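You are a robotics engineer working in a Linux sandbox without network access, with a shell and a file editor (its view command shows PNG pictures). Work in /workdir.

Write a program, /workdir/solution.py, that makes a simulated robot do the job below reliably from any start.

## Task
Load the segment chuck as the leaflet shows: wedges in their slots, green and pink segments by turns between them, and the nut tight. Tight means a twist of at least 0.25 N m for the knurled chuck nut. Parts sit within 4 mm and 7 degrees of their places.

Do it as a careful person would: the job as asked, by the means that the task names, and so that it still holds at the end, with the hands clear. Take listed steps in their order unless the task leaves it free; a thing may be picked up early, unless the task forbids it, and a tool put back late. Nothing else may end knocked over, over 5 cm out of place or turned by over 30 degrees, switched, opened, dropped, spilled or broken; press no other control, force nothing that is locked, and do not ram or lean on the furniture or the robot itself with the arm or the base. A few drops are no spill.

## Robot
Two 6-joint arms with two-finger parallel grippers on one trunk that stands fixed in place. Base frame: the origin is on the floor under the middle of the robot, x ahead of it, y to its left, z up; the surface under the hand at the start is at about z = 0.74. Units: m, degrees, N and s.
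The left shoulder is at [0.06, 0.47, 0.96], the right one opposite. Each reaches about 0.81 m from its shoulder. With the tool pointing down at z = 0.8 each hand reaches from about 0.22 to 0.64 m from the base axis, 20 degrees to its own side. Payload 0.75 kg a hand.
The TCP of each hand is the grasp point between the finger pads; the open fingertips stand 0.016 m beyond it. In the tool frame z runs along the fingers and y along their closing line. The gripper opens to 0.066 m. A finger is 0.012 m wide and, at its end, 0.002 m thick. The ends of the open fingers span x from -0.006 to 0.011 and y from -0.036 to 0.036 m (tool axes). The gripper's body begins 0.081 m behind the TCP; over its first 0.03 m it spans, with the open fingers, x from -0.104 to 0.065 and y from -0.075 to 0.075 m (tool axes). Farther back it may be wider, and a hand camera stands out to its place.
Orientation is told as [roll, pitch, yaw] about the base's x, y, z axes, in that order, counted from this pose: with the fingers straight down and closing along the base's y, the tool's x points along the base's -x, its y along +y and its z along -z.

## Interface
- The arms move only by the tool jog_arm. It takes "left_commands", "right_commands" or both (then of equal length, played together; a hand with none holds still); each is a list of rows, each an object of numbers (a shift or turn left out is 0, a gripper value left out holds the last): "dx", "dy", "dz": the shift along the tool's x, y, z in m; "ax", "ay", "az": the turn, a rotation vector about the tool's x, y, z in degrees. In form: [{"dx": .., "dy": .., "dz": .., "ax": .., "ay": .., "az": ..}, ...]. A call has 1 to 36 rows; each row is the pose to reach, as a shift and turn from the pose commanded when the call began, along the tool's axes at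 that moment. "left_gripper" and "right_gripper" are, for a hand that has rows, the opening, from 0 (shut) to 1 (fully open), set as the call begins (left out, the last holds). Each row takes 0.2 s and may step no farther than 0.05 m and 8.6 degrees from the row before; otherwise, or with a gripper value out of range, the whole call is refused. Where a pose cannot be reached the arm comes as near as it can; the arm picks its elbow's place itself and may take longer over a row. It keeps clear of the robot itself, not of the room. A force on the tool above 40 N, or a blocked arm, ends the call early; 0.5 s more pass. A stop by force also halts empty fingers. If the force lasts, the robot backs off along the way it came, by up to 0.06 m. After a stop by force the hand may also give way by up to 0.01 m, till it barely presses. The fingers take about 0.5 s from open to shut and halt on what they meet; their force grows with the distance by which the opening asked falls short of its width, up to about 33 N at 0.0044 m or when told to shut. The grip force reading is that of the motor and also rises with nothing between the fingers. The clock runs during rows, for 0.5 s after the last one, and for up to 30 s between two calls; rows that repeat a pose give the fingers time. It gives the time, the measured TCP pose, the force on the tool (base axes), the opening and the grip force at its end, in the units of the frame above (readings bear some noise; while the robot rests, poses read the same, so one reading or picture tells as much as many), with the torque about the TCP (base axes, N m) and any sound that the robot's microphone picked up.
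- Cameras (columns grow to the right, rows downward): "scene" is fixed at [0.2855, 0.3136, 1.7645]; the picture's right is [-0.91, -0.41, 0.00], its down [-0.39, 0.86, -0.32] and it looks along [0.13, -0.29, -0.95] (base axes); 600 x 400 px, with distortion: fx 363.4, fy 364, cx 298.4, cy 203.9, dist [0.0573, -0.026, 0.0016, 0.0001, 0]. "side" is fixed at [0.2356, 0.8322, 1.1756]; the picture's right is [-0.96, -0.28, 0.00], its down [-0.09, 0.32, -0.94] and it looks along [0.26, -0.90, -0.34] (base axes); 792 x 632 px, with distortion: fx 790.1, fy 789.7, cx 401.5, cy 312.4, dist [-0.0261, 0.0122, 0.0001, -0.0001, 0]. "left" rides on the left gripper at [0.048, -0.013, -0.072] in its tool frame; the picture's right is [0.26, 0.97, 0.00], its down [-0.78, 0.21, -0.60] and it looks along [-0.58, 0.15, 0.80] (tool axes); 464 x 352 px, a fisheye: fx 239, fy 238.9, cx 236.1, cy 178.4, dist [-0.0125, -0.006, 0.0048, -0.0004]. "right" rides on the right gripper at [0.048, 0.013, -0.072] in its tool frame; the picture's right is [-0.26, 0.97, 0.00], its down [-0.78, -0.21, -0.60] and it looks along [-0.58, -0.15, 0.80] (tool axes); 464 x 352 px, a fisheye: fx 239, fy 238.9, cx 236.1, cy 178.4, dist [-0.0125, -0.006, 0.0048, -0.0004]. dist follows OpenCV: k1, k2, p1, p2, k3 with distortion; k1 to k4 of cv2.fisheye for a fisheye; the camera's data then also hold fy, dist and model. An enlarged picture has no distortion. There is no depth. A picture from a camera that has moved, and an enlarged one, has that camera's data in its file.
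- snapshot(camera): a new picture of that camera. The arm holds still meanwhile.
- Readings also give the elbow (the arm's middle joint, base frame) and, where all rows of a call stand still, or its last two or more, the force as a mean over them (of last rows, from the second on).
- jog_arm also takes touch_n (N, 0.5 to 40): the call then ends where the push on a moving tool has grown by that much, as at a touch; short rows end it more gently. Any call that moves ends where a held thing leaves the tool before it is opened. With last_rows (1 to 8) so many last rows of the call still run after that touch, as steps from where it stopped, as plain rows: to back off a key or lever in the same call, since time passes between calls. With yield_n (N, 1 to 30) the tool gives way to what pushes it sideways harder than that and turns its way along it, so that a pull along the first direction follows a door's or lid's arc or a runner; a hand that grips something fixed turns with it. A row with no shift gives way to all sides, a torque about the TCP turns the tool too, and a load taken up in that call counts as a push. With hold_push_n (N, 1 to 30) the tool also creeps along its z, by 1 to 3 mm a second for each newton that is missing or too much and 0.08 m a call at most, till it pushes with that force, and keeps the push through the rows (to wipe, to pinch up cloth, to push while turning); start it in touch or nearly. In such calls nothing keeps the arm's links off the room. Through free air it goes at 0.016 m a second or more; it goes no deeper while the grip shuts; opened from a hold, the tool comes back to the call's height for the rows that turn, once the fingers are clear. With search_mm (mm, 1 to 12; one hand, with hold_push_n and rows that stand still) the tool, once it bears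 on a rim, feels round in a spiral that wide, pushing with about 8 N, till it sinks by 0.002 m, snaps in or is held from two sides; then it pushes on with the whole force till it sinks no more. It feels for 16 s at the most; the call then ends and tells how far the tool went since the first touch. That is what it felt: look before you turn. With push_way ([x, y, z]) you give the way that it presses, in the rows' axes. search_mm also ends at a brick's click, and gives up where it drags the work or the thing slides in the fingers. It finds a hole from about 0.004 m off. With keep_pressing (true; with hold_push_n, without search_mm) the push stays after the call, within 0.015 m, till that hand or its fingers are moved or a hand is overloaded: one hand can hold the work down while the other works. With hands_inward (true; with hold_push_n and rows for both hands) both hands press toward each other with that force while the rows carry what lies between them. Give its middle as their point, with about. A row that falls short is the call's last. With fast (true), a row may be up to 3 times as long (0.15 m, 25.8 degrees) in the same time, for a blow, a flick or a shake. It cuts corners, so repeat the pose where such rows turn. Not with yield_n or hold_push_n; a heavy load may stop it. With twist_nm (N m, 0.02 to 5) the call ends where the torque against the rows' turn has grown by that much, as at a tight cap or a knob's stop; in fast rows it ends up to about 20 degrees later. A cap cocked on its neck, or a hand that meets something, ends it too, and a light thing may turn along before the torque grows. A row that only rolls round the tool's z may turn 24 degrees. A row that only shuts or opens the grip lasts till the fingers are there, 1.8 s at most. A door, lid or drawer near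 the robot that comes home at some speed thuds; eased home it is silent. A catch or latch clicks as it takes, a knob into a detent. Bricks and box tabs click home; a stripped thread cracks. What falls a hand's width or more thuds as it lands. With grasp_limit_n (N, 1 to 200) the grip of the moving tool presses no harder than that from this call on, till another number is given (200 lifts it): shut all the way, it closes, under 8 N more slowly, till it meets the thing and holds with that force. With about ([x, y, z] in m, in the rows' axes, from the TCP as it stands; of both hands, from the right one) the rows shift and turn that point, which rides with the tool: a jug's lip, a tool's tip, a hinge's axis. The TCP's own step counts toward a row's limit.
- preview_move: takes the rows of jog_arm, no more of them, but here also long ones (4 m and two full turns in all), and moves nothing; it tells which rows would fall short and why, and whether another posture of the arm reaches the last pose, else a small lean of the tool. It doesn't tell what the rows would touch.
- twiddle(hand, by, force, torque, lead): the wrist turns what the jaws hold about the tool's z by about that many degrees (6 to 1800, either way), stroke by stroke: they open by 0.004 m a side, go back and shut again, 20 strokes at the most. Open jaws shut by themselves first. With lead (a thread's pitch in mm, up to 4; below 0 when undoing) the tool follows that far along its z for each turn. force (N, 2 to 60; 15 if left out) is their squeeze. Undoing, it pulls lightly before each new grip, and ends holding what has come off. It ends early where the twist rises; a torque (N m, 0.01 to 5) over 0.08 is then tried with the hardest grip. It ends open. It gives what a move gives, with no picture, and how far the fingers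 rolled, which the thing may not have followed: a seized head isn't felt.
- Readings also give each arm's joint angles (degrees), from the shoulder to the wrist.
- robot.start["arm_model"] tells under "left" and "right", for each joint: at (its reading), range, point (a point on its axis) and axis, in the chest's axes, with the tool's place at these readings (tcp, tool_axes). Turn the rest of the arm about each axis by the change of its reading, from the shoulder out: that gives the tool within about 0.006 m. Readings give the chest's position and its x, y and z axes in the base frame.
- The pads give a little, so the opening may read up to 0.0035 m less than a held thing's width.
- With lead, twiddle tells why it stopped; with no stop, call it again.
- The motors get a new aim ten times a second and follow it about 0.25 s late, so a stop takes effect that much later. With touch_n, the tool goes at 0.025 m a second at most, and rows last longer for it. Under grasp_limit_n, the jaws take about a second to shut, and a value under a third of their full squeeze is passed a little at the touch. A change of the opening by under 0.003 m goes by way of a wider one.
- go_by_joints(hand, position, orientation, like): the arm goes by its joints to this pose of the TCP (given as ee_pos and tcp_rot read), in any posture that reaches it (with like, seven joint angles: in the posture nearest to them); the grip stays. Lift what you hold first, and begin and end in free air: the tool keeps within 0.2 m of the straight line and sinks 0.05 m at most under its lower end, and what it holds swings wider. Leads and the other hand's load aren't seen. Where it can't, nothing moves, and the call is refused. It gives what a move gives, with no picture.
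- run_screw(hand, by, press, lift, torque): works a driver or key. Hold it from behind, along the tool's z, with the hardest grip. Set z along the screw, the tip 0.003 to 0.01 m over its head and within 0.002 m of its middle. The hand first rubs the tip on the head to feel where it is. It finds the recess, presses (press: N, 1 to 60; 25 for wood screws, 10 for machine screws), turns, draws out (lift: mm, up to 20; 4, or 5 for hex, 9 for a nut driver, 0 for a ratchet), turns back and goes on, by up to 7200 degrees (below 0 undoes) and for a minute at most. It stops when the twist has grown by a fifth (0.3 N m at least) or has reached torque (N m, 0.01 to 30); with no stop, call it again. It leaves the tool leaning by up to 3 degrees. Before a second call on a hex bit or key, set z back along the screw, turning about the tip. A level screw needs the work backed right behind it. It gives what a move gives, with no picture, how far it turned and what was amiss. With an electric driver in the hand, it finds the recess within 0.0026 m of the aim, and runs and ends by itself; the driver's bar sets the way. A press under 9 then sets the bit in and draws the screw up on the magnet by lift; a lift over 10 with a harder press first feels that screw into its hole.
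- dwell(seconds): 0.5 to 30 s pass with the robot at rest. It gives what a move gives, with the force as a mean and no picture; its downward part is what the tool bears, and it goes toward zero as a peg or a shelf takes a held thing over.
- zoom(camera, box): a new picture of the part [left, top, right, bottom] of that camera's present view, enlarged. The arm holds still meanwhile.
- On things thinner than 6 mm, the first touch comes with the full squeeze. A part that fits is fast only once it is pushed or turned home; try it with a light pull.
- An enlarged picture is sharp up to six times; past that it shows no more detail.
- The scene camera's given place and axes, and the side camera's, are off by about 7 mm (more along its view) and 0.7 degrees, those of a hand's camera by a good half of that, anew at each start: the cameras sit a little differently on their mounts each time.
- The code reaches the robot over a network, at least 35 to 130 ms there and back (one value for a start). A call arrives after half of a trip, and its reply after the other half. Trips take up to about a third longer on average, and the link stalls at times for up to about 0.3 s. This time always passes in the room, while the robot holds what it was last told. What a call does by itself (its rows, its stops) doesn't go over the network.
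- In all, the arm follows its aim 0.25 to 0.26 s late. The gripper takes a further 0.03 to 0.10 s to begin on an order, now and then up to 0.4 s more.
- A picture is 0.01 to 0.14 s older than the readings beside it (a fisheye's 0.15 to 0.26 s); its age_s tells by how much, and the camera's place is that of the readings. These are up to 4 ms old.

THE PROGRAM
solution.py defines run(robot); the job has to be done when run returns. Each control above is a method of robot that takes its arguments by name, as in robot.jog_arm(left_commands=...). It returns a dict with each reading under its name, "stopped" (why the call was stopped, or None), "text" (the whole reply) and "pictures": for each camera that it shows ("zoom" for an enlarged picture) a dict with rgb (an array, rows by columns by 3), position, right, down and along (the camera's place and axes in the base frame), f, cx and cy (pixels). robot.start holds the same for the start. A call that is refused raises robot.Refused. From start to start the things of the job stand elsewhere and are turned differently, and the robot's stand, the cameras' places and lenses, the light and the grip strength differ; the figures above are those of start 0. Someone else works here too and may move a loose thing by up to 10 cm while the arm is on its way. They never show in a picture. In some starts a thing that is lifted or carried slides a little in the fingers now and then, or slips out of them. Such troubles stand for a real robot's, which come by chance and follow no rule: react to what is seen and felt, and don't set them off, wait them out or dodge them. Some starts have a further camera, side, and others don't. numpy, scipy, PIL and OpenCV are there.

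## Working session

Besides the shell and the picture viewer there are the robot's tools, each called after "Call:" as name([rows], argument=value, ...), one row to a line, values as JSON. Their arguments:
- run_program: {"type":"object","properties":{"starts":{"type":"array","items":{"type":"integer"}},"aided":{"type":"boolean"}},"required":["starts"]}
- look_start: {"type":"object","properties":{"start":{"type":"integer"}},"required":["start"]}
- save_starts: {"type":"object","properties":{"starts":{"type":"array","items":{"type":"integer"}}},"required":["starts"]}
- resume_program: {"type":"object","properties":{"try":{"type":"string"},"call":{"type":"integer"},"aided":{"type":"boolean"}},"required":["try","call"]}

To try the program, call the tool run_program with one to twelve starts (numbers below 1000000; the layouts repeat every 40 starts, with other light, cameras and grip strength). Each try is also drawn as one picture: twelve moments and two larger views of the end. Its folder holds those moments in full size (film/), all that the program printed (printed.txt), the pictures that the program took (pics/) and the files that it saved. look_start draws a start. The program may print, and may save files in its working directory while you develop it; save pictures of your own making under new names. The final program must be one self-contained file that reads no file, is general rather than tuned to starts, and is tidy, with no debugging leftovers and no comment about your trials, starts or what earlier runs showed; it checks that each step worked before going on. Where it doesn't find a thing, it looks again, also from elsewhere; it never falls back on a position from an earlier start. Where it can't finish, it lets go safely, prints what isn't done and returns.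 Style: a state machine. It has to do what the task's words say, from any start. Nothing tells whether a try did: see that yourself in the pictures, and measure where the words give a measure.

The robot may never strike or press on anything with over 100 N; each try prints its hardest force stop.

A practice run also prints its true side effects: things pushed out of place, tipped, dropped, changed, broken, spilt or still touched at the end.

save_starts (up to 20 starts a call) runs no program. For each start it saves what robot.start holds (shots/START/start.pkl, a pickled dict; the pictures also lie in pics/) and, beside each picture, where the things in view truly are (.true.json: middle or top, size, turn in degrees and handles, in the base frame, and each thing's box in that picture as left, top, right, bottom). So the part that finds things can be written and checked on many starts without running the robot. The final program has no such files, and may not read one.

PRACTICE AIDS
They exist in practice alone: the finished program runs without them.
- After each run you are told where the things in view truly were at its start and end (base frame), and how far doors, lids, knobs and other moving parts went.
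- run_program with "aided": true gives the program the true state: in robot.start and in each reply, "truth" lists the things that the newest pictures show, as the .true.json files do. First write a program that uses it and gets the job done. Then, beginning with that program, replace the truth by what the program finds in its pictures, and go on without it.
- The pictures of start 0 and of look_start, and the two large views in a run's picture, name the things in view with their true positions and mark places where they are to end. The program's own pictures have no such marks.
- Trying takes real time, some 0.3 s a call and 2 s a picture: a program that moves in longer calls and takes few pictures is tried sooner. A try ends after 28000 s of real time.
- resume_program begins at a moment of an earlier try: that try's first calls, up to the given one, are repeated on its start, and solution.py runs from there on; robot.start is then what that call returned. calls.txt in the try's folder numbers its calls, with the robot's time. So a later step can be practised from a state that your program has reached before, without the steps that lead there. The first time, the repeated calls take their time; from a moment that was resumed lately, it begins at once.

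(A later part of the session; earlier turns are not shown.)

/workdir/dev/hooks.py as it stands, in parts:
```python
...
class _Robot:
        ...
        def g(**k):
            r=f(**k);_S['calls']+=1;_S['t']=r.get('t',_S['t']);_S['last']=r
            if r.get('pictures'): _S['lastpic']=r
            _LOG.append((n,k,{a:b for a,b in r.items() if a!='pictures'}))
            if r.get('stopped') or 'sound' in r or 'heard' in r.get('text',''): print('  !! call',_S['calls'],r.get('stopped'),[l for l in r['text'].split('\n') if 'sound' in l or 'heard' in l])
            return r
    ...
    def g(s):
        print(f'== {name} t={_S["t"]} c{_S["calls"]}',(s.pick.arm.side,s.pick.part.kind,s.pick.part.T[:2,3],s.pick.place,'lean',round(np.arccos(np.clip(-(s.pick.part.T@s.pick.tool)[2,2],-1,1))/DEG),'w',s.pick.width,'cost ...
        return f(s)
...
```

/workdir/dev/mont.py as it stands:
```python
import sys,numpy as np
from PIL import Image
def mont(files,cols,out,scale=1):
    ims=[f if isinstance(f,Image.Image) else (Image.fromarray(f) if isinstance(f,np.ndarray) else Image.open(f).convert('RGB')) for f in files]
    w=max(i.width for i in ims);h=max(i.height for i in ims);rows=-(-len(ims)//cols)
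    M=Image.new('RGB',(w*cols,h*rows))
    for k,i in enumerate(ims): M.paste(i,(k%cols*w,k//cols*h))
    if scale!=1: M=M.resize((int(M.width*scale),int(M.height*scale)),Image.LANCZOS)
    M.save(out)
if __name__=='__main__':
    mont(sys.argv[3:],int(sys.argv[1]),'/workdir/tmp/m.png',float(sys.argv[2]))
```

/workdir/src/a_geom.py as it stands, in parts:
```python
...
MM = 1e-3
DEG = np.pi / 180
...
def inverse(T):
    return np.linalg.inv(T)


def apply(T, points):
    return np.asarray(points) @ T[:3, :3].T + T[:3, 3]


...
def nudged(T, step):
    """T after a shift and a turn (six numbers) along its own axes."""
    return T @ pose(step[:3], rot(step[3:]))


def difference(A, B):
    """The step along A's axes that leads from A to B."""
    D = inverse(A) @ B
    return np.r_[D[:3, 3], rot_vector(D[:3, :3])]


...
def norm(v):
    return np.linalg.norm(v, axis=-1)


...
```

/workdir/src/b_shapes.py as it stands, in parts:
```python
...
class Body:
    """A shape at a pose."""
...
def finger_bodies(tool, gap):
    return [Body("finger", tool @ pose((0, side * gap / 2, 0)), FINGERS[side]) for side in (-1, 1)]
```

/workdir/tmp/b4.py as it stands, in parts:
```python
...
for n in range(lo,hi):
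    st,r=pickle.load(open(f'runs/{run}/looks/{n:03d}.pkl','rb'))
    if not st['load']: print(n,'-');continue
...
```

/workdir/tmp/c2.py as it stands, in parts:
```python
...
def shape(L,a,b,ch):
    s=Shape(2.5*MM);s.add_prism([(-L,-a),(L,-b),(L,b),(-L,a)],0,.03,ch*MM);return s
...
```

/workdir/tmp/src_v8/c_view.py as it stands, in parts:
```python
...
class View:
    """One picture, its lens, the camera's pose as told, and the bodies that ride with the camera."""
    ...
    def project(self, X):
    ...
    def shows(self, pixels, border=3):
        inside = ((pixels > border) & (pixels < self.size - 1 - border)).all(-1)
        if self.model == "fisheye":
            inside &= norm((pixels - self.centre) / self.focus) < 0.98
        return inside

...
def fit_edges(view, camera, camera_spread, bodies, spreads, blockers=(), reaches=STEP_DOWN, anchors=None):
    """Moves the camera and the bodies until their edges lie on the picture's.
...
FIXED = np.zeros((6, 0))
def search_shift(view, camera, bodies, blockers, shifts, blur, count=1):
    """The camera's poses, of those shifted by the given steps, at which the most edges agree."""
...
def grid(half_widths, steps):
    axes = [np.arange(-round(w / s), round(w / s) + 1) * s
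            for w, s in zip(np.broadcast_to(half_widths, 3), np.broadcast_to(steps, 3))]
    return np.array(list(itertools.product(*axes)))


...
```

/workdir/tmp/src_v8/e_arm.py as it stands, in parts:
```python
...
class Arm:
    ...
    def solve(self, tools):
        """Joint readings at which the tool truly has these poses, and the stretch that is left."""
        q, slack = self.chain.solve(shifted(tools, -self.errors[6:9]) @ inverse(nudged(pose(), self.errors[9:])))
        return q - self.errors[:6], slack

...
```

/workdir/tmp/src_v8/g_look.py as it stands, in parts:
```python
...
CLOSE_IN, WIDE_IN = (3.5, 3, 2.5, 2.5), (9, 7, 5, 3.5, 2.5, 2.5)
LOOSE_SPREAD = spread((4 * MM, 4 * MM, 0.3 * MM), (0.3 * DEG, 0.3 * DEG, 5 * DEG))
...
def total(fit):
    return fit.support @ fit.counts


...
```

View /workdir/runs/031_start321/film.png

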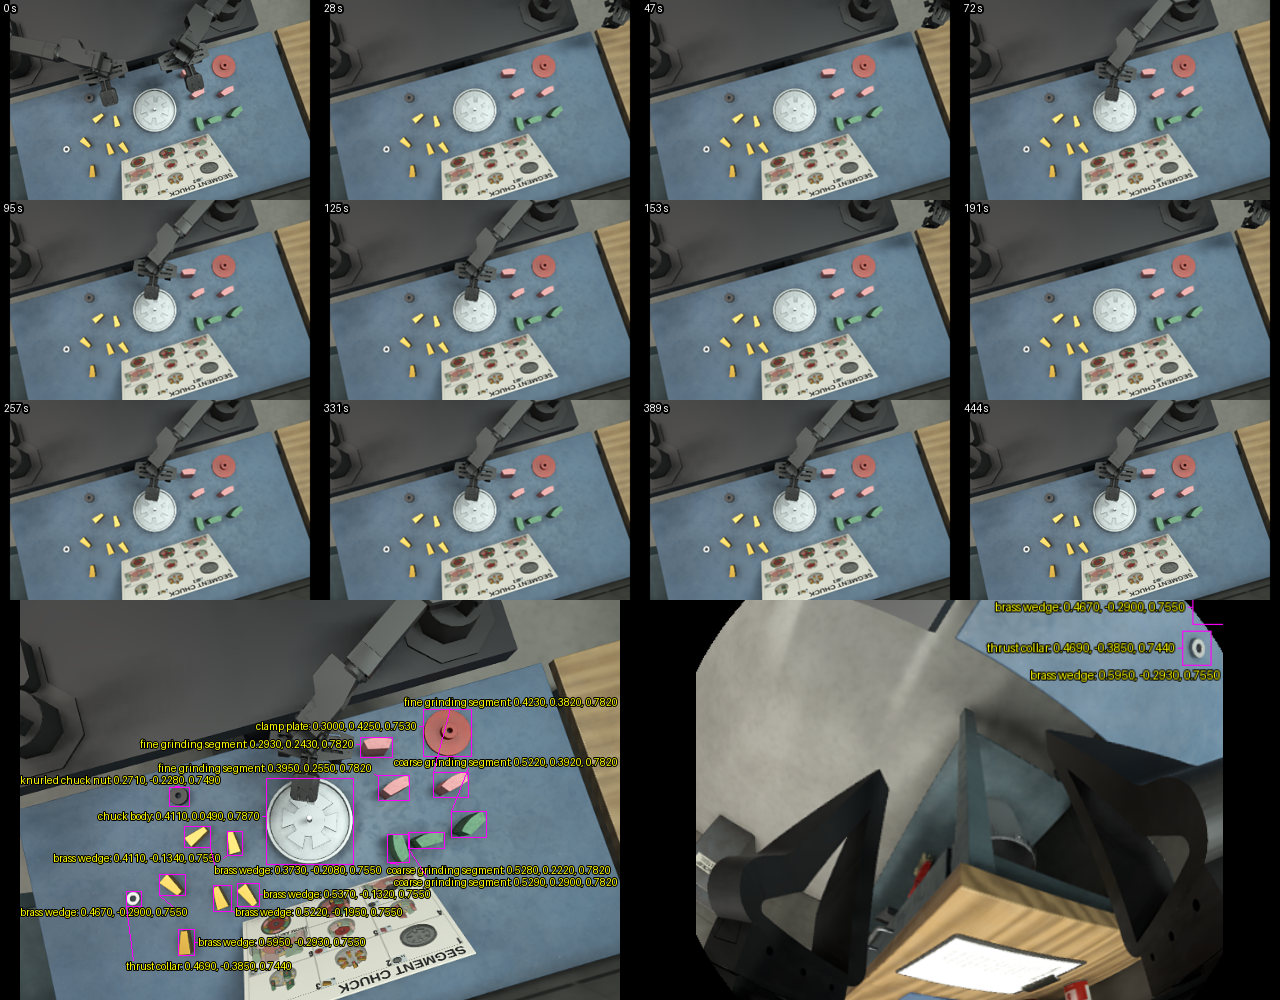

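```bash
cd /workdir && python3 dev/mont.py 2 0.9 runs/031_start321/looks/001.jpg runs/031_start321/find_011.jpg && cat src/g_look.py && sed -n 60,212p src/c_view.py
```

```text
# ---------------------------------------------------------------- looking with a hand's camera

SEEN = 0.45        # the share of a body's edges that must be found for it to count as seen
SURE = 0.58        # the same for a part whose seat is being checked
SMALL = ("wedge", "collar", "nut")
CLOSE_IN, WIDE_IN = (3.5, 3, 2.5, 2.5), (9, 7, 5, 3.5, 2.5, 2.5)
LOOSE_SPREAD = spread((4 * MM, 4 * MM, 0.3 * MM), (0.3 * DEG, 0.3 * DEG, 5 * DEG))
SEATED_SPREAD = spread((0.5 * MM, 0.5 * MM, 0.2 * MM), (0.2 * DEG, 0.2 * DEG, 0.7 * DEG))
LET_GO_SPREAD = spread((1.5 * MM, 1.5 * MM, 1.0 * MM), (DEG, DEG, 2 * DEG))
NUT_SPREAD = spread((0.3 * MM, 0.3 * MM, 1.5 * MM), (0.3 * DEG, 0.3 * DEG, 0))
SLIDE_COSTS = np.r_[np.array([0.002, 0.01, 0.002]) / MM, np.array([0.006, 0.002, 0.006]) / DEG]


def total(fit):
    return fit.support @ fit.counts


def measure_load(arm, bench, view):
    """Finds how the held part sits in the fingers, and gives the share of its edges that was found.

    A picture tells a small part's tilt less well than the grip did, so that tilt is kept until the part slides.
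    """
    back = inverse(arm.mount)
    others = [body.at(inverse(arm.camera) @ body.T) for body in bench.bodies()]
    last = arm.hold if arm.glimpse is None else arm.glimpse
    pad = apply(inverse(last), PAD)

    def fit_from(T, reaches):
        return fit_edges(view, pose(), FIXED, [arm.load.at(T)], [spread(1.5 * MM, 3 * DEG, pad)], others, reaches)

    def merit(fit):
        """Between the pads a part may slide and swivel, but hardly move across them."""
        step = difference(pose(PAD), arm.mount @ fit.bodies[0].T @ inverse(last) @ pose(PAD))
        return fit.support[0] - norm(step * SLIDE_COSTS)

    best = max((fit_from(back @ last, reaches) for reaches in (CLOSE_IN, WIDE_IN)), key=merit)
    if best.support[0] < 0.78:
        fits = []
        for angle in np.array([0, -7, 7, -15, 15, -25, 25]) * DEG:
            T = back @ pose(PAD, rot(Y * angle)) @ pose(-PAD) @ last
            shifts = grid((0.012, 0.002, 0.016), 0.002) @ back[:3, :3].T
            start = inverse(search_shift(view, pose(), [arm.load.at(T)], others, shifts, 2.0)[0]) @ T
            fits.append(fit_from(start, STEP_DOWN))
        best = max([best] + [fit for fit in fits if merit(fit) > merit(best) + 0.07], key=merit)
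    if best.support[0] > SEEN:
        seen = arm.mount @ best.bodies[0].T
        slid = max(norm(apply(seen, pad) - PAD) / MM, norm(difference(last, seen)[3:]) / (1.3 * DEG))
        if slid > (4 if arm.glimpse is None else 1.3):
            arm.hold = seen @ inverse(last) @ arm.hold
        arm.glimpse = seen
        if arm.load.kind in SMALL:
            room = spread(0.8 * MM, np.array([0.8, 0.35, 1.0]) * DEG, pad, arm.hold[:3, :3].T)
            seen = arm.mount @ fit_edges(view, pose(), FIXED, best.bodies, [room], others, CLOSE_IN,
                                         [pose(), back @ arm.hold]).bodies[0].T
        arm.load = arm.load.at(seen)
    return best.support[0]


def leeway(bench, body, focus):
    """The spread of a body's pose."""
    if body is bench.chuck:
        return FIXED
    if body in bench.loose:
        return LOOSE_SPREAD if bench.stands_free(body) else spread(1.5 * MM, 1.5 * DEG, body.shape.middle)
    return NUT_SPREAD if body.kind == "nut" else LET_GO_SPREAD if body is focus else SEATED_SPREAD


def look(arm, bench, focus=None, view=None):
    """Learns from one picture where the hand and the focus truly are; tells whether they showed as expected."""
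    view = view or arm.picture()
    if arm.load:
        if measure_load(arm, bench, view) < SEEN:
            return False
        view.riders.append(arm.load.at(inverse(arm.mount) @ arm.load.T))
    camera, room = arm.camera, arm.camera_spread()
    bodies = [body for body in bench.bodies() if body is focus or norm(body.middle - camera[:3, 3]) < 0.4
              and view.shows(view.project(apply(inverse(camera) @ body.T, body.shape.corners)), 0).any()]
    if not bodies:
        return False
    spreads = [leeway(bench, body, focus) for body in bodies]
    distance = norm((focus or bodies[0]).middle - camera[:3, 3])
    astray = norm(room[:2] + distance * np.array([room[4], -room[3]])).max()
    width = 3 * astray + (7 if focus in bench.loose else 3) * MM
    shifts = grid((width, width, 0), width / 10) @ camera[:3, :3].T
    anchors = [camera] + [body.T for body in bodies]
    starts = search_shift(view, camera, bodies, [], shifts, 2.0, 1 if width < 0.016 else 3)
    fit = max((fit_edges(view, start, room, bodies, spreads, reaches=WIDE_IN, anchors=anchors)
               for start in [camera] + starts), key=total)
    needed = [SURE if body is focus and body in bench.seated.values() else SEEN for body in bodies]
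    seen = (fit.support > needed) & (fit.counts >= 8)
    if fit.counts[seen].sum() < 0.4 * fit.counts.sum() or not seen.any():
        return False
    proof = [body is focus or focus is bench.chuck and body not in bench.loose for body in bodies]
    if focus and fit.counts[seen & proof].sum() <= 0.5 * fit.counts[proof].sum():
        return False
    arm.learn(fit)
    for body, found, good, count in zip(bodies, fit.bodies, seen, fit.counts):
        if good and body is not bench.chuck and (body is focus or count >= 40 and body not in bench.loose):
            body.T = found.T
    return True


        aside = (normals[:, ::-1] * (-1, 1))[:, None]
        profile = sum(sample(self.tones, line + aside * n, cv2.INTER_CUBIC) for n in (-1.2, 0, 1.2)) / 3
        slope = norm(profile[:, 2:] - profile[:, :-2])
        before, here, after = slope[:, :-2], slope[:, 1:-1], slope[:, 2:]
        strength = np.where((here > before) & (here >= after), here, 0)
        place = offsets[2:-2] + 0.25 * (before - after) / np.minimum(before - 2 * here + after, -1e-6)
        best = np.argsort(-strength, 1)[:, :4]
        strength = np.take_along_axis(strength, best, 1)
        return np.where(strength > 0, np.take_along_axis(place, best, 1), 0), strength


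def sample(image, pixels, method=cv2.INTER_LINEAR):
    """Values of an image at a grid (rows, columns, 2) of pixels."""
    return cv2.remap(image, pixels.astype(np.float32), None, method, borderMode=cv2.BORDER_REPLICATE)


def unhidden(points, eye, bodies, own=None):
    """Which of these points (base frame) no body hides from the eye."""
    free = np.ones(len(points), bool)
    sight = unit(points - eye)
    for other in bodies:
        test = free & (norm(np.cross(sight, other.middle - eye)) < other.shape.radius + 2 * MM)
        if test.any():
            back = inverse(other.T)
            margin = -0.3 * MM if other is own else 1.2 * MM if other.kind == "finger" else 0.2 * MM
            free[test] = ~other.shape.hides(apply(back, points[test]), apply(back, eye), margin)
    return free


def visible_edges(view, camera, body, bodies):
    points, along, out = body.shape.facing_edges(apply(inverse(body.T), camera[:3, 3]))
    keep = view.shows(view.project(apply(inverse(camera) @ body.T, points)))
    others = [b for b in bodies if b is not body and not (b.kind == body.kind == "finger")]
    others += [b.at(camera @ b.T) for b in view.riders]
    keep[keep] = unhidden(apply(body.T, points[keep]), camera[:3, 3], [body] + others, body)
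    return points[keep], along[keep], out[keep]


def image_normals(view, X, along):
    pixels = view.project(X)
    return pixels, unit(view.project(X + along * 1e-4) - pixels)[:, ::-1] * (1, -1)


Fit = namedtuple("Fit", "camera bodies support counts covariance")
STEP_DOWN = (7, 5, 3.5, 2.5, 2.5)
EDGE_FLOOR, EDGE_FULL = 0.12, 0.8


def fit_edges(view, camera, camera_spread, bodies, spreads, blockers=(), reaches=STEP_DOWN, anchors=None):
    """Moves the camera and the bodies until their edges lie on the picture's.

    A spread is a matrix whose columns are the steps (see nudged) that count as one standard deviation
    from the anchor; the anchors are the camera's pose and the bodies' poses, the given ones by default.
    """
    anchors = anchors or [camera] + [b.T for b in bodies]
    spreads = [camera_spread] + list(spreads)
    poses = [camera] + [b.T for b in bodies]
    ends = np.cumsum([0] + [s.shape[1] for s in spreads])
    blocks = [slice(a, b) for a, b in zip(ends, ends[1:])]
    x = np.concatenate([np.linalg.pinv(s) @ difference(a, T) for s, a, T in zip(spreads, anchors, poses)])
    for turn, reach in enumerate(reaches):
        placed = [b.at(T) for b, T in zip(bodies, poses[1:])]
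        if turn in (0, len(reaches) - 2):
            edges = [visible_edges(view, poses[0], b, placed + list(blockers)) for b in placed]
        matches = {}
        for i, (points, along, _) in enumerate(edges):
            if len(points):
                T = inverse(poses[0]) @ poses[i + 1]
                pixels, normals = image_normals(view, apply(T, points), along @ T[:3, :3].T)
                matches[i] = (points, pixels, normals, *view.edge_candidates(pixels, normals, reach))
        support, counts = np.zeros(len(bodies)), np.zeros(len(bodies))
        for width in np.array([0.5, 0.4, 0.3]) * reach:
            H, g = np.eye(len(x)), -x.copy()
            for i, (points, pixels, normals, offsets, strength) in matches.items():
                T = inverse(poses[0]) @ poses[i + 1]
                X = apply(T, points)
                now = view.project(X)
                slope = np.stack([((view.project(X + e * 1e-5) - now) * normals).sum(1) for e in np.eye(3)], 1) / 1e-5
                miss = offsets - ((now - pixels) * normals).sum(1)[:, None]
                trust = np.clip((strength - EDGE_FLOOR) / (EDGE_FULL - EDGE_FLOOR), 0, 1)
                trust *= 0.5 + 0.5 * strength / (strength.max(1, keepdims=True) + 1e-9)
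                weight = trust * np.exp(-0.5 * (miss / width) ** 2)
                support[i], counts[i] = np.sqrt(weight.max(1)).mean(), len(points)
                weight /= weight.sum(1, keepdims=True) + 0.15
                weight /= 4 * (0.3 + (0.4 * width) ** 2 + (0.2 * MM * norm(slope)[:, None]) ** 2)
                local = slope @ T[:3, :3]
                J = np.zeros((len(points), len(x)))
                J[:, blocks[0]] = -np.c_[slope, np.cross(X, slope)] @ spreads[0]
                J[:, blocks[i + 1]] = np.c_[local, np.cross(points, local)] @ spreads[i + 1]
                H += J.T @ (J * weight.sum(1)[:, None])
                g += J.T @ (weight * miss).sum(1)
            step = np.linalg.solve(H, g)
            x += step
            poses = [nudged(T, s @ step[block]) for T, s, block in zip(poses, spreads, blocks)]
    covariance = camera_spread @ np.linalg.inv(H)[blocks[0], blocks[0]] @ camera_spread.T
    return Fit(poses[0], [b.at(T) for b, T in zip(bodies, poses[1:])], support, counts, covariance)


def spread(shift, turn, about=(0, 0, 0), axes=np.eye(3)):
    """A spread of so much shift and so much turn (a number or one for each axis) about a point."""
    S = np.kron(np.eye(2), axes) * np.r_[np.broadcast_to(shift, 3), np.broadcast_to(turn, 3)]
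    S[:3, 3:] = np.cross(about, S[3:, 3:].T).T
    return S[:, abs(S).sum(0) > 0]


FIXED = np.zeros((6, 0))


def search_shift(view, camera, bodies, blockers, shifts, blur, count=1):
    """The camera's poses, of those shifted by the given steps, at which the most edges agree."""
    points, along = [], []
    for body in bodies:
        p, t, _ = visible_edges(view, camera, body, list(bodies) + list(blockers))
        points.append(apply(inverse(camera) @ body.T, p))
        along.append(t @ (camera[:3, :3].T @ body.T[:3, :3]).T)
    points, along = np.concatenate(points), np.concatenate(along)
    if len(points) < 10:
        return [camera]
    stride = 1 + len(points) // 350
    points, along = points[::stride], along[::stride]
    normals = image_normals(view, points, along)[1]
    gx, gy = (cv2.Sobel(view.tones, -1, *d, scale=1 / 8) for d in ((1, 0), (0, 1)))
    field = np.dstack([(gx * gx - gy * gy).sum(2), (2 * gx * gy).sum(2)])
    field /= (norm(field) + 0.05)[..., None]
    field = cv2.GaussianBlur(field, (0, 0), blur)
    wanted = np.c_[normals[:, 0] ** 2 - normals[:, 1] ** 2, 2 * normals[:, 0] * normals[:, 1]]
    pixels = view.project(points[None] - (shifts @ camera[:3, :3])[:, None])
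    scores = ((sample(field, pixels) * wanted).sum(2) * view.shows(pixels)).sum(1)
    found = []
    for _ in range(count):
        best = shifts[scores.argmax()]
        found.append(shifted(camera, best))
        scores[norm(shifts - best) < 0.3 * norm(shifts).max()] = -np.inf
    return found


def grid(half_widths, steps):
    axes = [np.arange(-round(w / s), round(w / s) + 1) * s
            for w, s in zip(np.broadcast_to(half_widths, 3), np.broadcast_to(steps, 3))]
    return np.array(list(itertools.product(*axes)))


def find_mount(view, mount, gap):
    """The hand camera's true pose in the tool frame, from the outline of the fingers."""
    fingers = finger_bodies(np.eye(4), gap)
    shifts = grid(np.array([13, 13, 22]) * MM, np.array([1, 1, 2]) * MM) @ mount[:3, :3].T
    room = spread((3 * MM, 3 * MM, 5 * MM), 0.2 * DEG)
    fits = [fit_edges(view, start, room, fingers, [FIXED] * 2, reaches=(5, 4, 3, 2.5, 2.5),
                      anchors=[mount] + [finger.T for finger in fingers])
            for start in search_shift(view, mount, fingers, [], shifts, 1.5, 5)]
    return max(fits, key=lambda fit: fit.support.sum())
```

View /workdir/tmp/m.png

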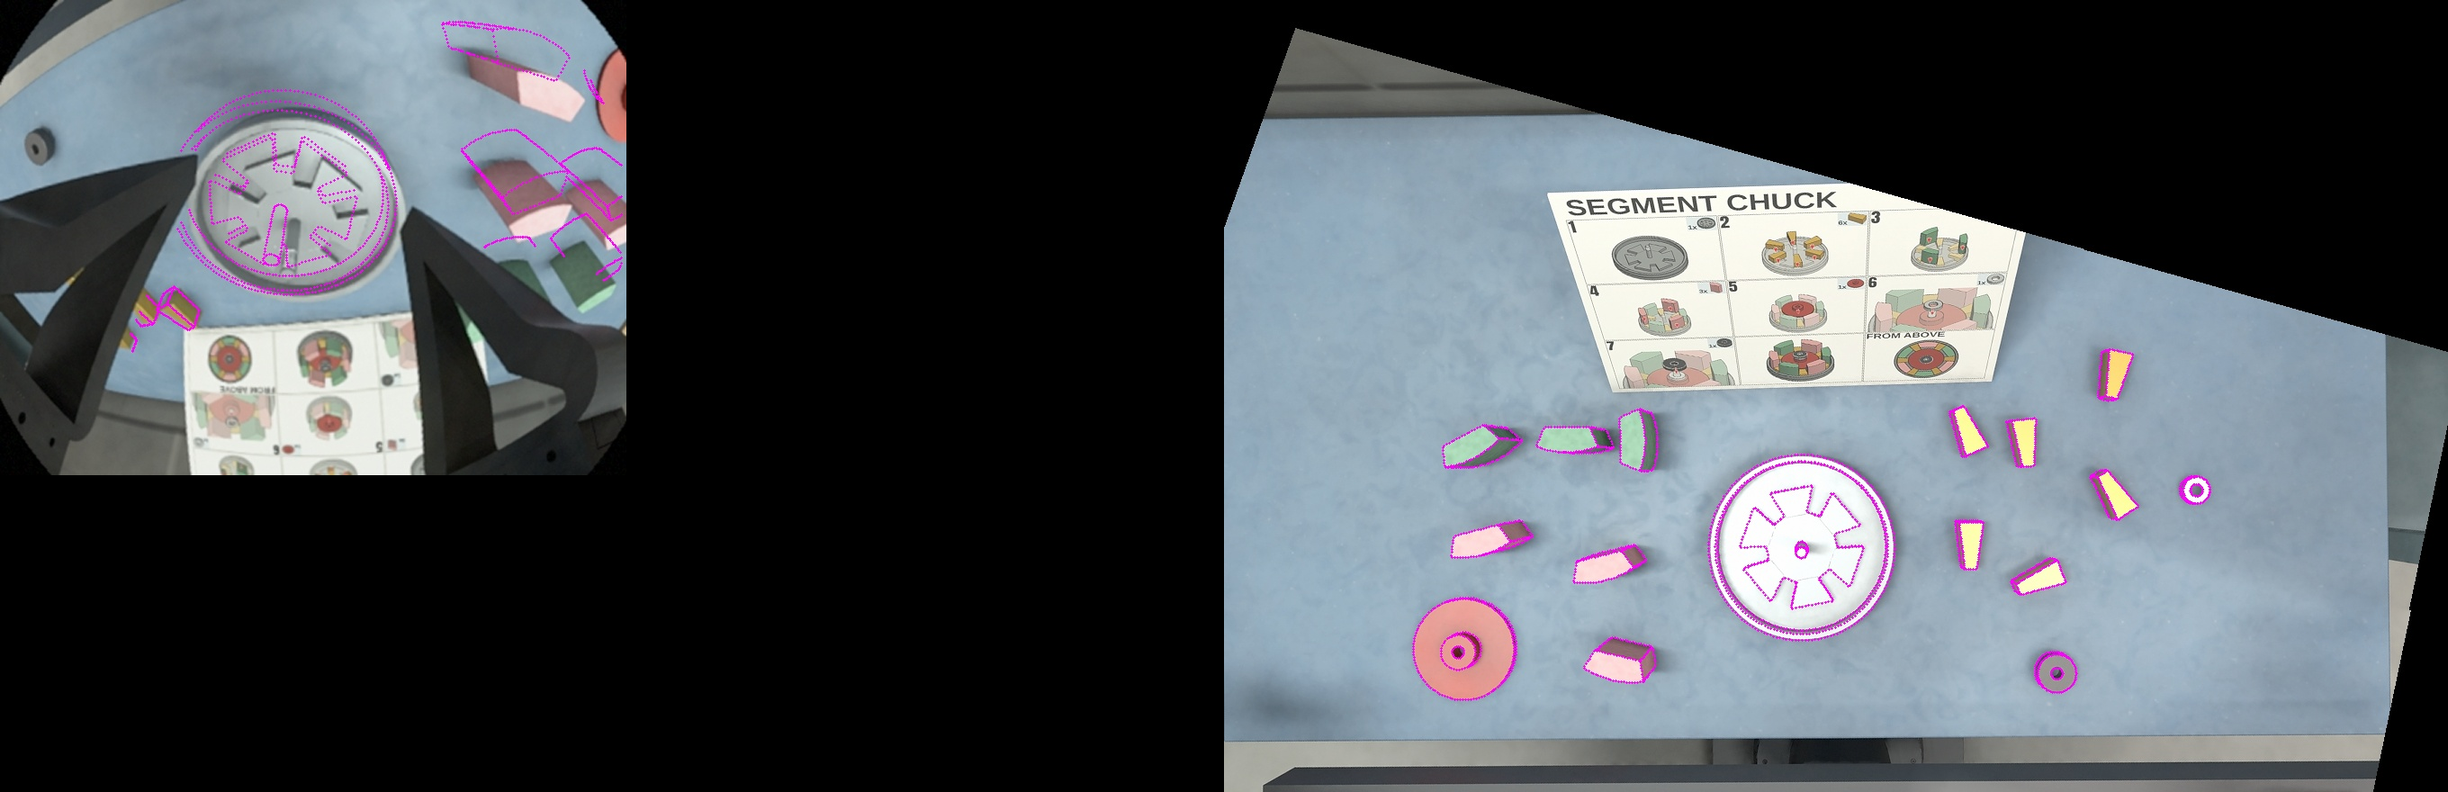

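```bash
cd /workdir && cat src/e_arm.py | sed -n 1,135p; cat dev/tr.py; cat dev/st.py; sed -n 1,58p src/c_view.py
```

```text
# ---------------------------------------------------------------- arms

class Trouble(Exception):
    """A step did not go as it should."""


OPEN = 0.066
PLAY = np.array([0.19, 0.64, 0.30, 0.05, 0.05, 0.18]) * DEG   # half the lead that friction takes up
PLAY_PER_REACH = np.array([0, 0.53, 0, 0, 0, 0]) * DEG         # for each metre beyond the first half
PLAY_PER_WEIGHT = np.array([0.03, 0.09, 0, 0, 0, 0]) * DEG     # for each newton that is carried
WEIGHT = {"wedge": 2.2, "green": 2.6, "pink": 2.6, "plate": 2.1, "collar": 0.1, "nut": 1.5}
TOUCH = 3.8                                                    # an empty hand that reads more, upward, is in touch
MOST_SAG = 2.5 * DEG
JOINT_MARGINS = (3, 2.5, 3, 3, 3, 5)                           # degrees that a plan keeps from each joint's ends
LEAST_TURN = np.array([0.04, 0.05, 0.05, 0, 0, 0.1]) * DEG     # a joint with less to do is left at rest
SCATTER = 0.12 * DEG                                           # of where a joint comes to rest
STIFFNESS = np.array([80.0, 260.0, 220.0, 75.0, 140.0, 30.0])  # N m a radian
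STEADY_ERRORS = np.r_[np.full(6, 2.2 * DEG), 12 * MM, 12 * MM, 2 * MM]
POSTURE_ERRORS = np.r_[np.full(3, 1.6 * MM), np.full(3, 0.5 * DEG)]
SLOW, FAST = 0.018, 0.04                                       # the longest steps of a row
EASE_IN, EASE_OUT = (0.2, 0.5, 0.8), (0.06, 0.12, 0.25, 0.45, 0.7)
STAND = (0.205, 0.85)                                          # x and z below which the robot's stand is in the way
HAND_CORNERS = np.array([(x, side * y, z) for side in (-1, 1) for x, y, z in
                         ((0, 35, 16), (25, 79, -75), (-25, 79, -75), (71, 30, -66), (-115, 28, -98))]) * MM
ROW_KEYS = ("dx", "dy", "dz", "ax", "ay", "az")


def eased(length):
    """Shares of a way, one a row, that would take so many rows at full speed."""
    for count in itertools.count(1):
        speeds = np.minimum(np.r_[EASE_IN, np.ones(count)][:count], np.r_[EASE_OUT, np.ones(count)][count - 1::-1])
        if speeds.sum() >= length:
            return np.cumsum(speeds) / speeds.sum()


class Arm:
    """One arm: it learns from its camera how far its readings are off, and leads each joint by its friction."""

    def __init__(self, robot, side):
        self.robot, self.side = robot, side
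        self.chain = Chain(robot.start["arm_model"][side], robot.start["chest position"])
        self.errors = np.zeros(15)       # joint offsets, shift of the base, step of the tool in this posture
        self.doubt = np.diag(np.r_[STEADY_ERRORS, POSTURE_ERRORS] ** 2)
        self.load = None                 # the held body, in the tool frame
        self.hold = None                 # its pose as it was gripped, or after it last slid
        self.glimpse = None              # its pose as the last picture alone showed it
        self.q = None
        self.read(robot.start)
        self.command = self.q
        self.sag = np.zeros(6)           # the command's lead at which friction bears nothing
        self.sag_doubt = np.full(6, DEG ** 2)
        self.way = np.zeros(6)           # how each joint was last driven
        self.parked = False
        self.shut = False
        self.mount, self.mount_support = None, -1.0
        self.fit_mount(View(robot.start["pictures"][side]))

    def read(self, reply):
        R = Rotation.from_euler("xyz", reply[self.side + "_tcp_rot"], degrees=True).as_matrix() * (-1, 1, -1)
        q = self.chain.solve(pose(reply[self.side + "_ee_pos"], R))[0]
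        if self.q is not None:
            keep = np.r_[np.ones(9), np.full(6, np.exp(-norm(q - self.q) / (50 * DEG)))]
            self.errors *= keep
            self.doubt *= np.outer(keep, keep)
            self.doubt[9:, 9:] += np.diag(POSTURE_ERRORS ** 2) * (1 - keep[-1] ** 2)
        self.q, self.gap, self.force = q, reply[self.side + "_finger_gap"], np.array(reply[self.side + "_force"])
        self.twist = -R[:, 2] @ reply[self.side + "_moment"]

    def carry(self, body, contact):
        """Takes a body as held; the fingers have brought its contact point midway between them."""
        T = inverse(self.tool) @ body.T
        self.load = body.at(shifted(T, -Y * apply(T, contact)[1]))
        self.hold, self.glimpse = self.load.T, None

    @property
    def weight(self):
        return WEIGHT[self.load.kind] if self.load else 0.0

    @property
    def play(self):
        reach = norm((self.tool[:3, 3] - self.chain.shoulder)[:2])
        return PLAY + PLAY_PER_REACH * (reach - 0.5) + PLAY_PER_WEIGHT * self.weight

    @property
    def bears(self):
        return self.force[2] > TOUCH - self.weight

    def true_pose(self, q):
        return shifted(nudged(self.chain.forward(q + self.errors[:6]), self.errors[9:]), self.errors[6:9])

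    @property
    def tool(self):
        return self.true_pose(self.q)

    @property
    def camera(self):
        return self.tool @ self.mount

    def solve(self, tools):
        """Joint readings at which the tool truly has these poses, and the stretch that is left."""
        q, slack = self.chain.solve(shifted(tools, -self.errors[6:9]) @ inverse(nudged(pose(), self.errors[9:])))
        return q - self.errors[:6], slack

    def strain(self, tools):
        """How near these poses are to the arm's limits or its stand: small is easy, infinite is beyond them."""
        q, slack = self.solve(tools)
        room = np.minimum(q - self.chain.limits[:, 0], self.chain.limits[:, 1] - q) / DEG
        room = np.minimum((room - JOINT_MARGINS).min(-1), q[..., 4] / DEG - 12)
        corners = tools[..., (0, 2), :3] @ HAND_CORNERS.T + (tools[..., (0, 2), 3] - STAND)[..., None]
        room = np.minimum(room, corners.max(-2).min(-1) / (2 * MM))
        return np.where((room > 0) & (slack > 4 * MM), 6 * np.exp(-abs(room) / 4) + 0.05 / abs(slack), np.inf)

    # -- what the camera teaches

    def camera_slopes(self):
        R, p = self.mount[:3, :3], self.mount[:3, 3]
        to_camera = np.block([[R.T, R.T @ np.cross(np.eye(3), p).T], [np.zeros((3, 3)), R.T]])
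        return to_camera @ np.c_[self.chain.jacobian(self.q + self.errors[:6]),
                                 np.r_[self.tool[:3, :3].T, np.zeros((3, 3))], np.eye(6)]

    def camera_spread(self):
        slopes = self.camera_slopes()
        return np.linalg.cholesky(slopes @ self.doubt @ slopes.T)

    def learn(self, fit):
        slopes = self.camera_slopes()
        before = slopes @ self.doubt @ slopes.T
        gain = self.doubt @ slopes.T @ np.linalg.inv(before)
        self.doubt -= gain @ (before - fit.covariance) @ gain.T
        self.doubt[9:, 9:] += np.diag((0.4 * POSTURE_ERRORS) ** 2)
        for _ in range(2):
            self.errors += gain @ difference(self.camera, fit.camera)

    def fit_mount(self, view):
        fit = find_mount(view, inverse(self.chain.forward(self.q)) @ view.told, self.gap)
from tdoubt import *
run='/workdir/runs/'+sys.argv[1]
for n in sys.argv[2:]:
    d,r=pickle.load(open(f'{run}/looks/{int(n):03d}.pkl','rb'));T=things(r);c=[t for t in T if t['name']=='chuck body'][0];C=flat_pose(*c['centre'][:2],c['yaw']*DEG)
    ch=[b for b in d['bodies'] if b[0]=='chuck'][0][1];L=d['cam']@inverse(d['mount'])@d['load'][1];m=apply(inverse(ch)@L,SHAPES[d['load'][0]].middle)
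    t=max((t for t in T if KIND[t['name']]==d['load'][0] and norm(np.subtract(t['centre'],c['centre'])[:2])<.11),key=lambda t:t['centre'][2]);p=apply(inverse(C),t['centre'])
    print(n,f'est r{norm(m[:2])/MM:.1f} a{np.arctan2(m[1],m[0])/DEG%60:.1f} z{m[2]/MM:.1f} tilt {np.arccos(L[2,2])/DEG:.1f} yaw {wrap(yaw_of(inverse(ch)@L),np.pi/3)/DEG:.1f} | true r{norm(p[:2])/MM:.1f} a{np.arctan2(p[1],p[0])/DEG%60:.1f} z{p[2]/MM:.1f} tilt {t["tilt"]} yaw {wrap((t["yaw"]-c["yaw"])*DEG,np.pi/3)/DEG:.0f} foot {t["foot_top_z"]}')
from ld import *
import time
class FR:
    def __init__(s,run): s.start=pickle.load(open(run+'/log.pkl','rb'))[0][2]
_h=open('/workdir/dev/hooks.py').read();_S={}
exec(_h[_h.index('def _restore'):_h.index('def _wrap2')])
def state(run,name):
    run='/workdir/runs/'+run;return _restore(FR(run),run+'/states/'+name+'.pkl')[0]
# ---------------------------------------------------------------- pictures and pose fitting

class View:
    """One picture, its lens, the camera's pose as told, and the bodies that ride with the camera."""

    def __init__(self, picture, riders=()):
        self.riders = list(riders)
        self.rgb = np.ascontiguousarray(picture["rgb"])
        self.focus = np.array([picture["f"], picture.get("fy", picture["f"])])
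        self.centre = np.array([picture["cx"], picture["cy"]])
        self.model = picture.get("model")
        self.k = picture.get("dist")
        self.size = np.array(self.rgb.shape[1::-1])
        u, _, vt = np.linalg.svd(np.array([picture["right"], picture["down"], picture["along"]]).T)
        self.told = pose(picture["position"], u @ vt)
        self.tones = cv2.GaussianBlur(np.sqrt(self.rgb.astype(np.float32) + 8), (0, 0), 0.6)

    def project(self, X):
        k = self.k
        if self.model == "fisheye":
            radius = norm(X[..., :2]) + 1e-12
            angle = np.arctan2(radius, X[..., 2])
            a2 = np.minimum(angle * angle, 2.5)
            x = X[..., :2] * (angle * (1 + a2 * (k[0] + a2 * (k[1] + a2 * (k[2] + a2 * k[3])))) / radius)[..., None]
        else:
            x = X[..., :2] / np.maximum(X[..., 2:], 1e-3)
            if self.model:
                a, b = x[..., 0], x[..., 1]
                r2 = np.minimum(a * a + b * b, 1.5)
                x = x * (1 + r2 * (k[0] + r2 * (k[1] + r2 * k[4])))[..., None] + np.stack(
                    [2 * k[2] * a * b + k[3] * (r2 + 2 * a * a), k[2] * (r2 + 2 * b * b) + 2 * k[3] * a * b], -1)
        return x * self.focus + self.centre

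    def rays(self, pixels):
        """Unit directions, in the camera's frame, of what these pixels show."""
        x = (pixels - self.centre) / self.focus
        for _ in range(6):
            if self.model == "fisheye":
                angle = norm(x)[..., None] + 1e-9
                rays = np.concatenate([x * np.sin(angle) / angle, np.cos(angle)], -1)
            else:
                rays = unit(np.concatenate([x, np.ones_like(x[..., :1])], -1))
            x = x + (pixels - self.project(rays)) / self.focus
        return rays

    def on_plane(self, camera, pixels, z):
        rays = self.rays(pixels) @ camera[:3, :3].T
        return camera[:3, 3] + rays * ((z - camera[2, 3]) / np.minimum(rays[..., 2:], -1e-3))

    def shows(self, pixels, border=3):
        inside = ((pixels > border) & (pixels < self.size - 1 - border)).all(-1)
        if self.model == "fisheye":
            inside &= norm((pixels - self.centre) / self.focus) < 0.98
        return inside

    def edge_candidates(self, pixels, normals, reach):
        """Offsets along each normal, and strengths, of the strongest edges near each pixel."""
        offsets = np.arange(-reach - 1, reach + 1.1, 0.5)
```

```bash
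cd /workdir/dev && sed -n 135,150p ../src/e_arm.py; cat > t9.py <<'E'
from ld import *
import time
run='/workdir/runs/'+sys.argv[1];n=int(sys.argv[2])
d,r=pickle.load(open(f'{run}/looks/{n:03d}.pkl','rb'))
side=[k for k in r['pictures']][0]
view=View(r['pictures'][side],finger_bodies(inverse(d['mount']),d['gap']))
camera,room=d['cam'],d['room']
B=[(Body(k,T),l,f) for k,T,l,f in d['bodies']]
B=[x for x in B if x[2] or norm(x[0].middle-camera[:3,3])<.4 and view.shows(view.project(apply(inverse(camera)@x[0].T,x[0].shape.corners)),0).any()]
bodies=[x[0] for x in B];spreads=[LOOSE_SPREAD if x[1] else FIXED for x in B]
anchors=[camera]+[b.T for b in bodies]
print('room sd',np.r_[norm(room[:3])/MM,norm(room[3:])/DEG].round(1), 'mount',(d['mount'][:3,3]/MM).round(1))
distance=norm(bodies[0].middle-camera[:3,3]);astray=norm(room[:2]+distance*np.array([room[4],-room[3]])).max();width=3*astray+3*MM;print(width)
shifts=grid((width,width,0),width/10)@camera[:3,:3].T
def rep(tag,f):
    e=difference(camera,f.camera);print(tag,round(total(f)),(np.r_[e[:3]/MM,e[3:]/DEG]).round(1),'sig',norm(np.linalg.solve(room,e)).round(1),' '.join(f'{b.kind[:2]}{s:.2f}/{c:.0f}' for b,s,c in zip(f.bodies,f.support,f.counts) if c>25))
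for s in [camera]+search_shift(view,camera,bodies,[],shifts,2.0,3): rep('old',fit_edges(view,s,room,bodies,spreads,reaches=WIDE_IN,anchors=anchors))
for a in (-8,-4,4,8):
  c=nudged(camera,np.r_[0,0,0,0,0,a*DEG])
  for s in search_shift(view,c,bodies,[],shifts,2.0,2): rep(a,fit_edges(view,s,room,bodies,spreads,reaches=WIDE_IN,anchors=anchors))
E
python3 t9.py 031_start321 1
```

```text
        fit = find_mount(view, inverse(self.chain.forward(self.q)) @ view.told, self.gap)
        if fit.support.min() > self.mount_support:
            self.mount, self.mount_support = fit.camera, fit.support.min()

    def picture(self):
        view = View(self.robot.snapshot(camera=self.side)["pictures"][self.side])
        if self.mount_support < 0.85 and not self.load:
            self.fit_mount(view)
        view.riders = finger_bodies(inverse(self.mount), self.gap)
        return view

    # -- moving

    def send(self, commands, gap=None):
        """Runs the motors through these joint angles; a gap is set as they start."""
        fingers = {} if gap is None else {self.side + "_gripper": float(np.clip(gap / OPEN, 0, 1))}
room sd [17.9 19.6 18.1  3.1  3.   3.3] mount [ 47.8  -7.2 -68.2]
0.09414455235903985
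old 455 [ 13.    3.5 -10.7   1.9  -3.3  -1.2] sig 2.4 ch0.39/812 pl0.34/31 gr0.40/29 pi0.41/143 pi0.32/134 pi0.14/96
old 667 [-21.2 -12.3  -1.1   2.6   2.1  -1.3] sig 2.0 ch0.34/809 pl0.95/53 pi0.79/152 pi0.75/169 pi0.85/103
old 347 [-10.6   1.4   1.2  -0.8  -3.2   1.2] sig 1.4 ch0.28/818 gr0.42/59 pi0.28/137 pi0.12/134 pi0.54/64
old 340 [ 61.7 -44.9  -5.5   0.5   0.2   1.5] sig 5.7 ch0.28/639 pl0.17/117 gr0.43/73 pi0.19/128 pi0.36/81 pi0.39/147
-8 1017 [-15.7  -9.6 -13.6   0.4   1.   -3.6] sig 2.0 ch0.78/830 pl0.97/50 pi0.94/153 pi0.53/127 pi0.92/113
-8 344 [-28.3 -10.3  -1.3   5.7  -2.5  -9.7] sig 4.8 ch0.29/755 pi0.33/141 pi0.55/86 pi0.72/38 we0.03/39
-4 1103 [-15.3  -9.4 -13.6   0.4   0.9  -3.6] sig 2.0 ch0.78/830 pl0.96/51 pi0.93/153 pi0.87/169 pi0.92/119
-4 333 [ 51.4 -65.2   0.2  -2.    0.9  -3.2] sig 7.8 ch0.27/620 pl0.19/106 gr0.54/69 pi0.21/156 pi0.52/54 pi0.47/104
4 755 [-10.9  -7.4 -13.5   0.6  -0.1  -2. ] sig 1.3 ch0.72/833 pl0.48/34 gr0.38/29 pi0.41/174 pi0.19/169 pi0.30/78
4 381 [  6.5 -44.2   1.    0.7   0.9   3.2] sig 2.9 ch0.22/779 pl0.86/50 pi0.35/159 pi0.23/118 pi0.64/125
8 631 [ 15.    0.3 -10.5   1.1  -5.8   6.8] sig 3.8 ch0.61/828 gr0.31/69 pi0.37/170 pi0.09/169 pi0.24/96
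8 468 [-24.1 -61.4   5.7  -0.8   2.7   5.7] sig 4.6 ch0.24/793 pl0.87/50 pi0.39/166 pi0.47/161 pi0.69/94 we0.52/46
```

```bash
cd /workdir/dev && cat > t10.py <<'E'
from ld import *
import time,glob
def one(f):
    try: d,r=pickle.load(open(f,'rb'))
    except Exception: return None
    if not isinstance(d,dict) or 'room' not in d or d['load']: return None
    side=[k for k in r['pictures']][0]
    view=View(r['pictures'][side],finger_bodies(inverse(d['mount']),d['gap']))
    camera,room=d['cam'],d['room']
    B=[(Body(k,T),l,f) for k,T,l,f in d['bodies']]
    B=[x for x in B if x[2] or norm(x[0].middle-camera[:3,3])<.4 and view.shows(view.project(apply(inverse(camera)@x[0].T,x[0].shape.corners)),0).any()]
    bodies=[x[0] for x in B];spreads=[LOOSE_SPREAD if x[1] else FIXED for x in B]
    anchors=[camera]+[b.T for b in bodies]
    distance=norm(bodies[0].middle-camera[:3,3]);astray=norm(room[:2]+distance*np.array([room[4],-room[3]])).max();width=3*astray+3*MM
    if width<.04: return f'{f[14:]} narrow {width:.3f}'
    shifts=grid((width,width,0),width/10)@camera[:3,:3].T
    F=lambda s:fit_edges(view,s,room,bodies,spreads,reaches=WIDE_IN,anchors=anchors)
    old=max(map(F,[camera]+search_shift(view,camera,bodies,[],shifts,2.0,3)),key=total)
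    t=time.process_time();fits=[]
    for away in(0,-1,1):
        for roll in(0,-1,1):
            c=nudged(camera,np.r_[0,0,away*norm(room[2]),0,0,roll*1.3*norm(room[5])])
            fits+=map(F,search_shift(view,c,bodies,[],shifts,2.0,1))
    new=max(fits,key=total);e=difference(old.camera,new.camera);g=difference(camera,new.camera)
    return f'{f[14:]} old {total(old)/old.counts.sum():.2f} new {total(new)/new.counts.sum():.2f} hits {sum(norm(difference(x.camera,new.camera)[:3])<.003 for x in fits)} diff {norm(e[:3])/MM:.1f} z {g[2]/MM:.0f} roll {g[5]/DEG:.1f} {time.process_time()-t:.1f}s'
if __name__=='__main__':
    from multiprocessing import Pool
    fs=sorted(f for n in (1,2,3) for f in glob.glob(f'/workdir/runs/0[23]*/looks/00{n}.pkl') if f[14:17] in('021','022','024','025','026','031','020'))
    with Pool(2) as p: open('/workdir/tmp/t10.txt','w').write('\n'.join(x for x in p.map(one,fs) if x))
E
OMP_NUM_THREADS=1 timeout 560 python3 t10.py; cd ..; grep -c old tmp/t10.txt; grep narrow tmp/t10.txt | awk '{print $3}' | sort | tail -3; grep old tmp/t10.txt | awk '$9>1.5 || $7<3 || $5<0.7'; grep old tmp/t10.txt | awk '{print $7}' | sort | uniq -c;  grep old tmp/t10.txt | awk '{a+=$11*$11;b+=$13*$13;n++}END{print sqrt(a/n),sqrt(b/n)}'
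```

```text
49
0.013
0.013
0.014
026_start272/looks/003.pkl old 0.81 new 0.81 hits 2 diff 0.0 z 1 roll -1.0 1.1s
026_start273/looks/001.pkl old 0.47 new 0.69 hits 2 diff 20.3 z -17 roll -8.4 1.3s
026_start275/looks/001.pkl old 0.76 new 0.83 hits 5 diff 1.6 z -10 roll -2.4 0.8s
026_start278/looks/003.pkl old 0.71 new 0.83 hits 3 diff 4.7 z -4 roll 3.4 0.9s
031_start313/looks/001.pkl old 0.47 new 0.69 hits 2 diff 17.2 z -17 roll -8.2 1.1s
031_start318/looks/003.pkl old 0.61 new 0.79 hits 3 diff 4.5 z -7 roll 3.8 1.1s
031_start321/looks/001.pkl old 0.52 new 0.83 hits 3 diff 14.1 z -14 roll -3.6 1.1s
031_start321/looks/002.pkl old 0.51 new 0.84 hits 3 diff 15.0 z -14 roll -3.4 1.1s
031_start321/looks/003.pkl old 0.51 new 0.83 hits 3 diff 14.0 z -14 roll -3.5 1.2s
      3 2
      7 3
      3 4
     13 5
     11 6
      7 7
      5 8
8.5057 2.76136
```

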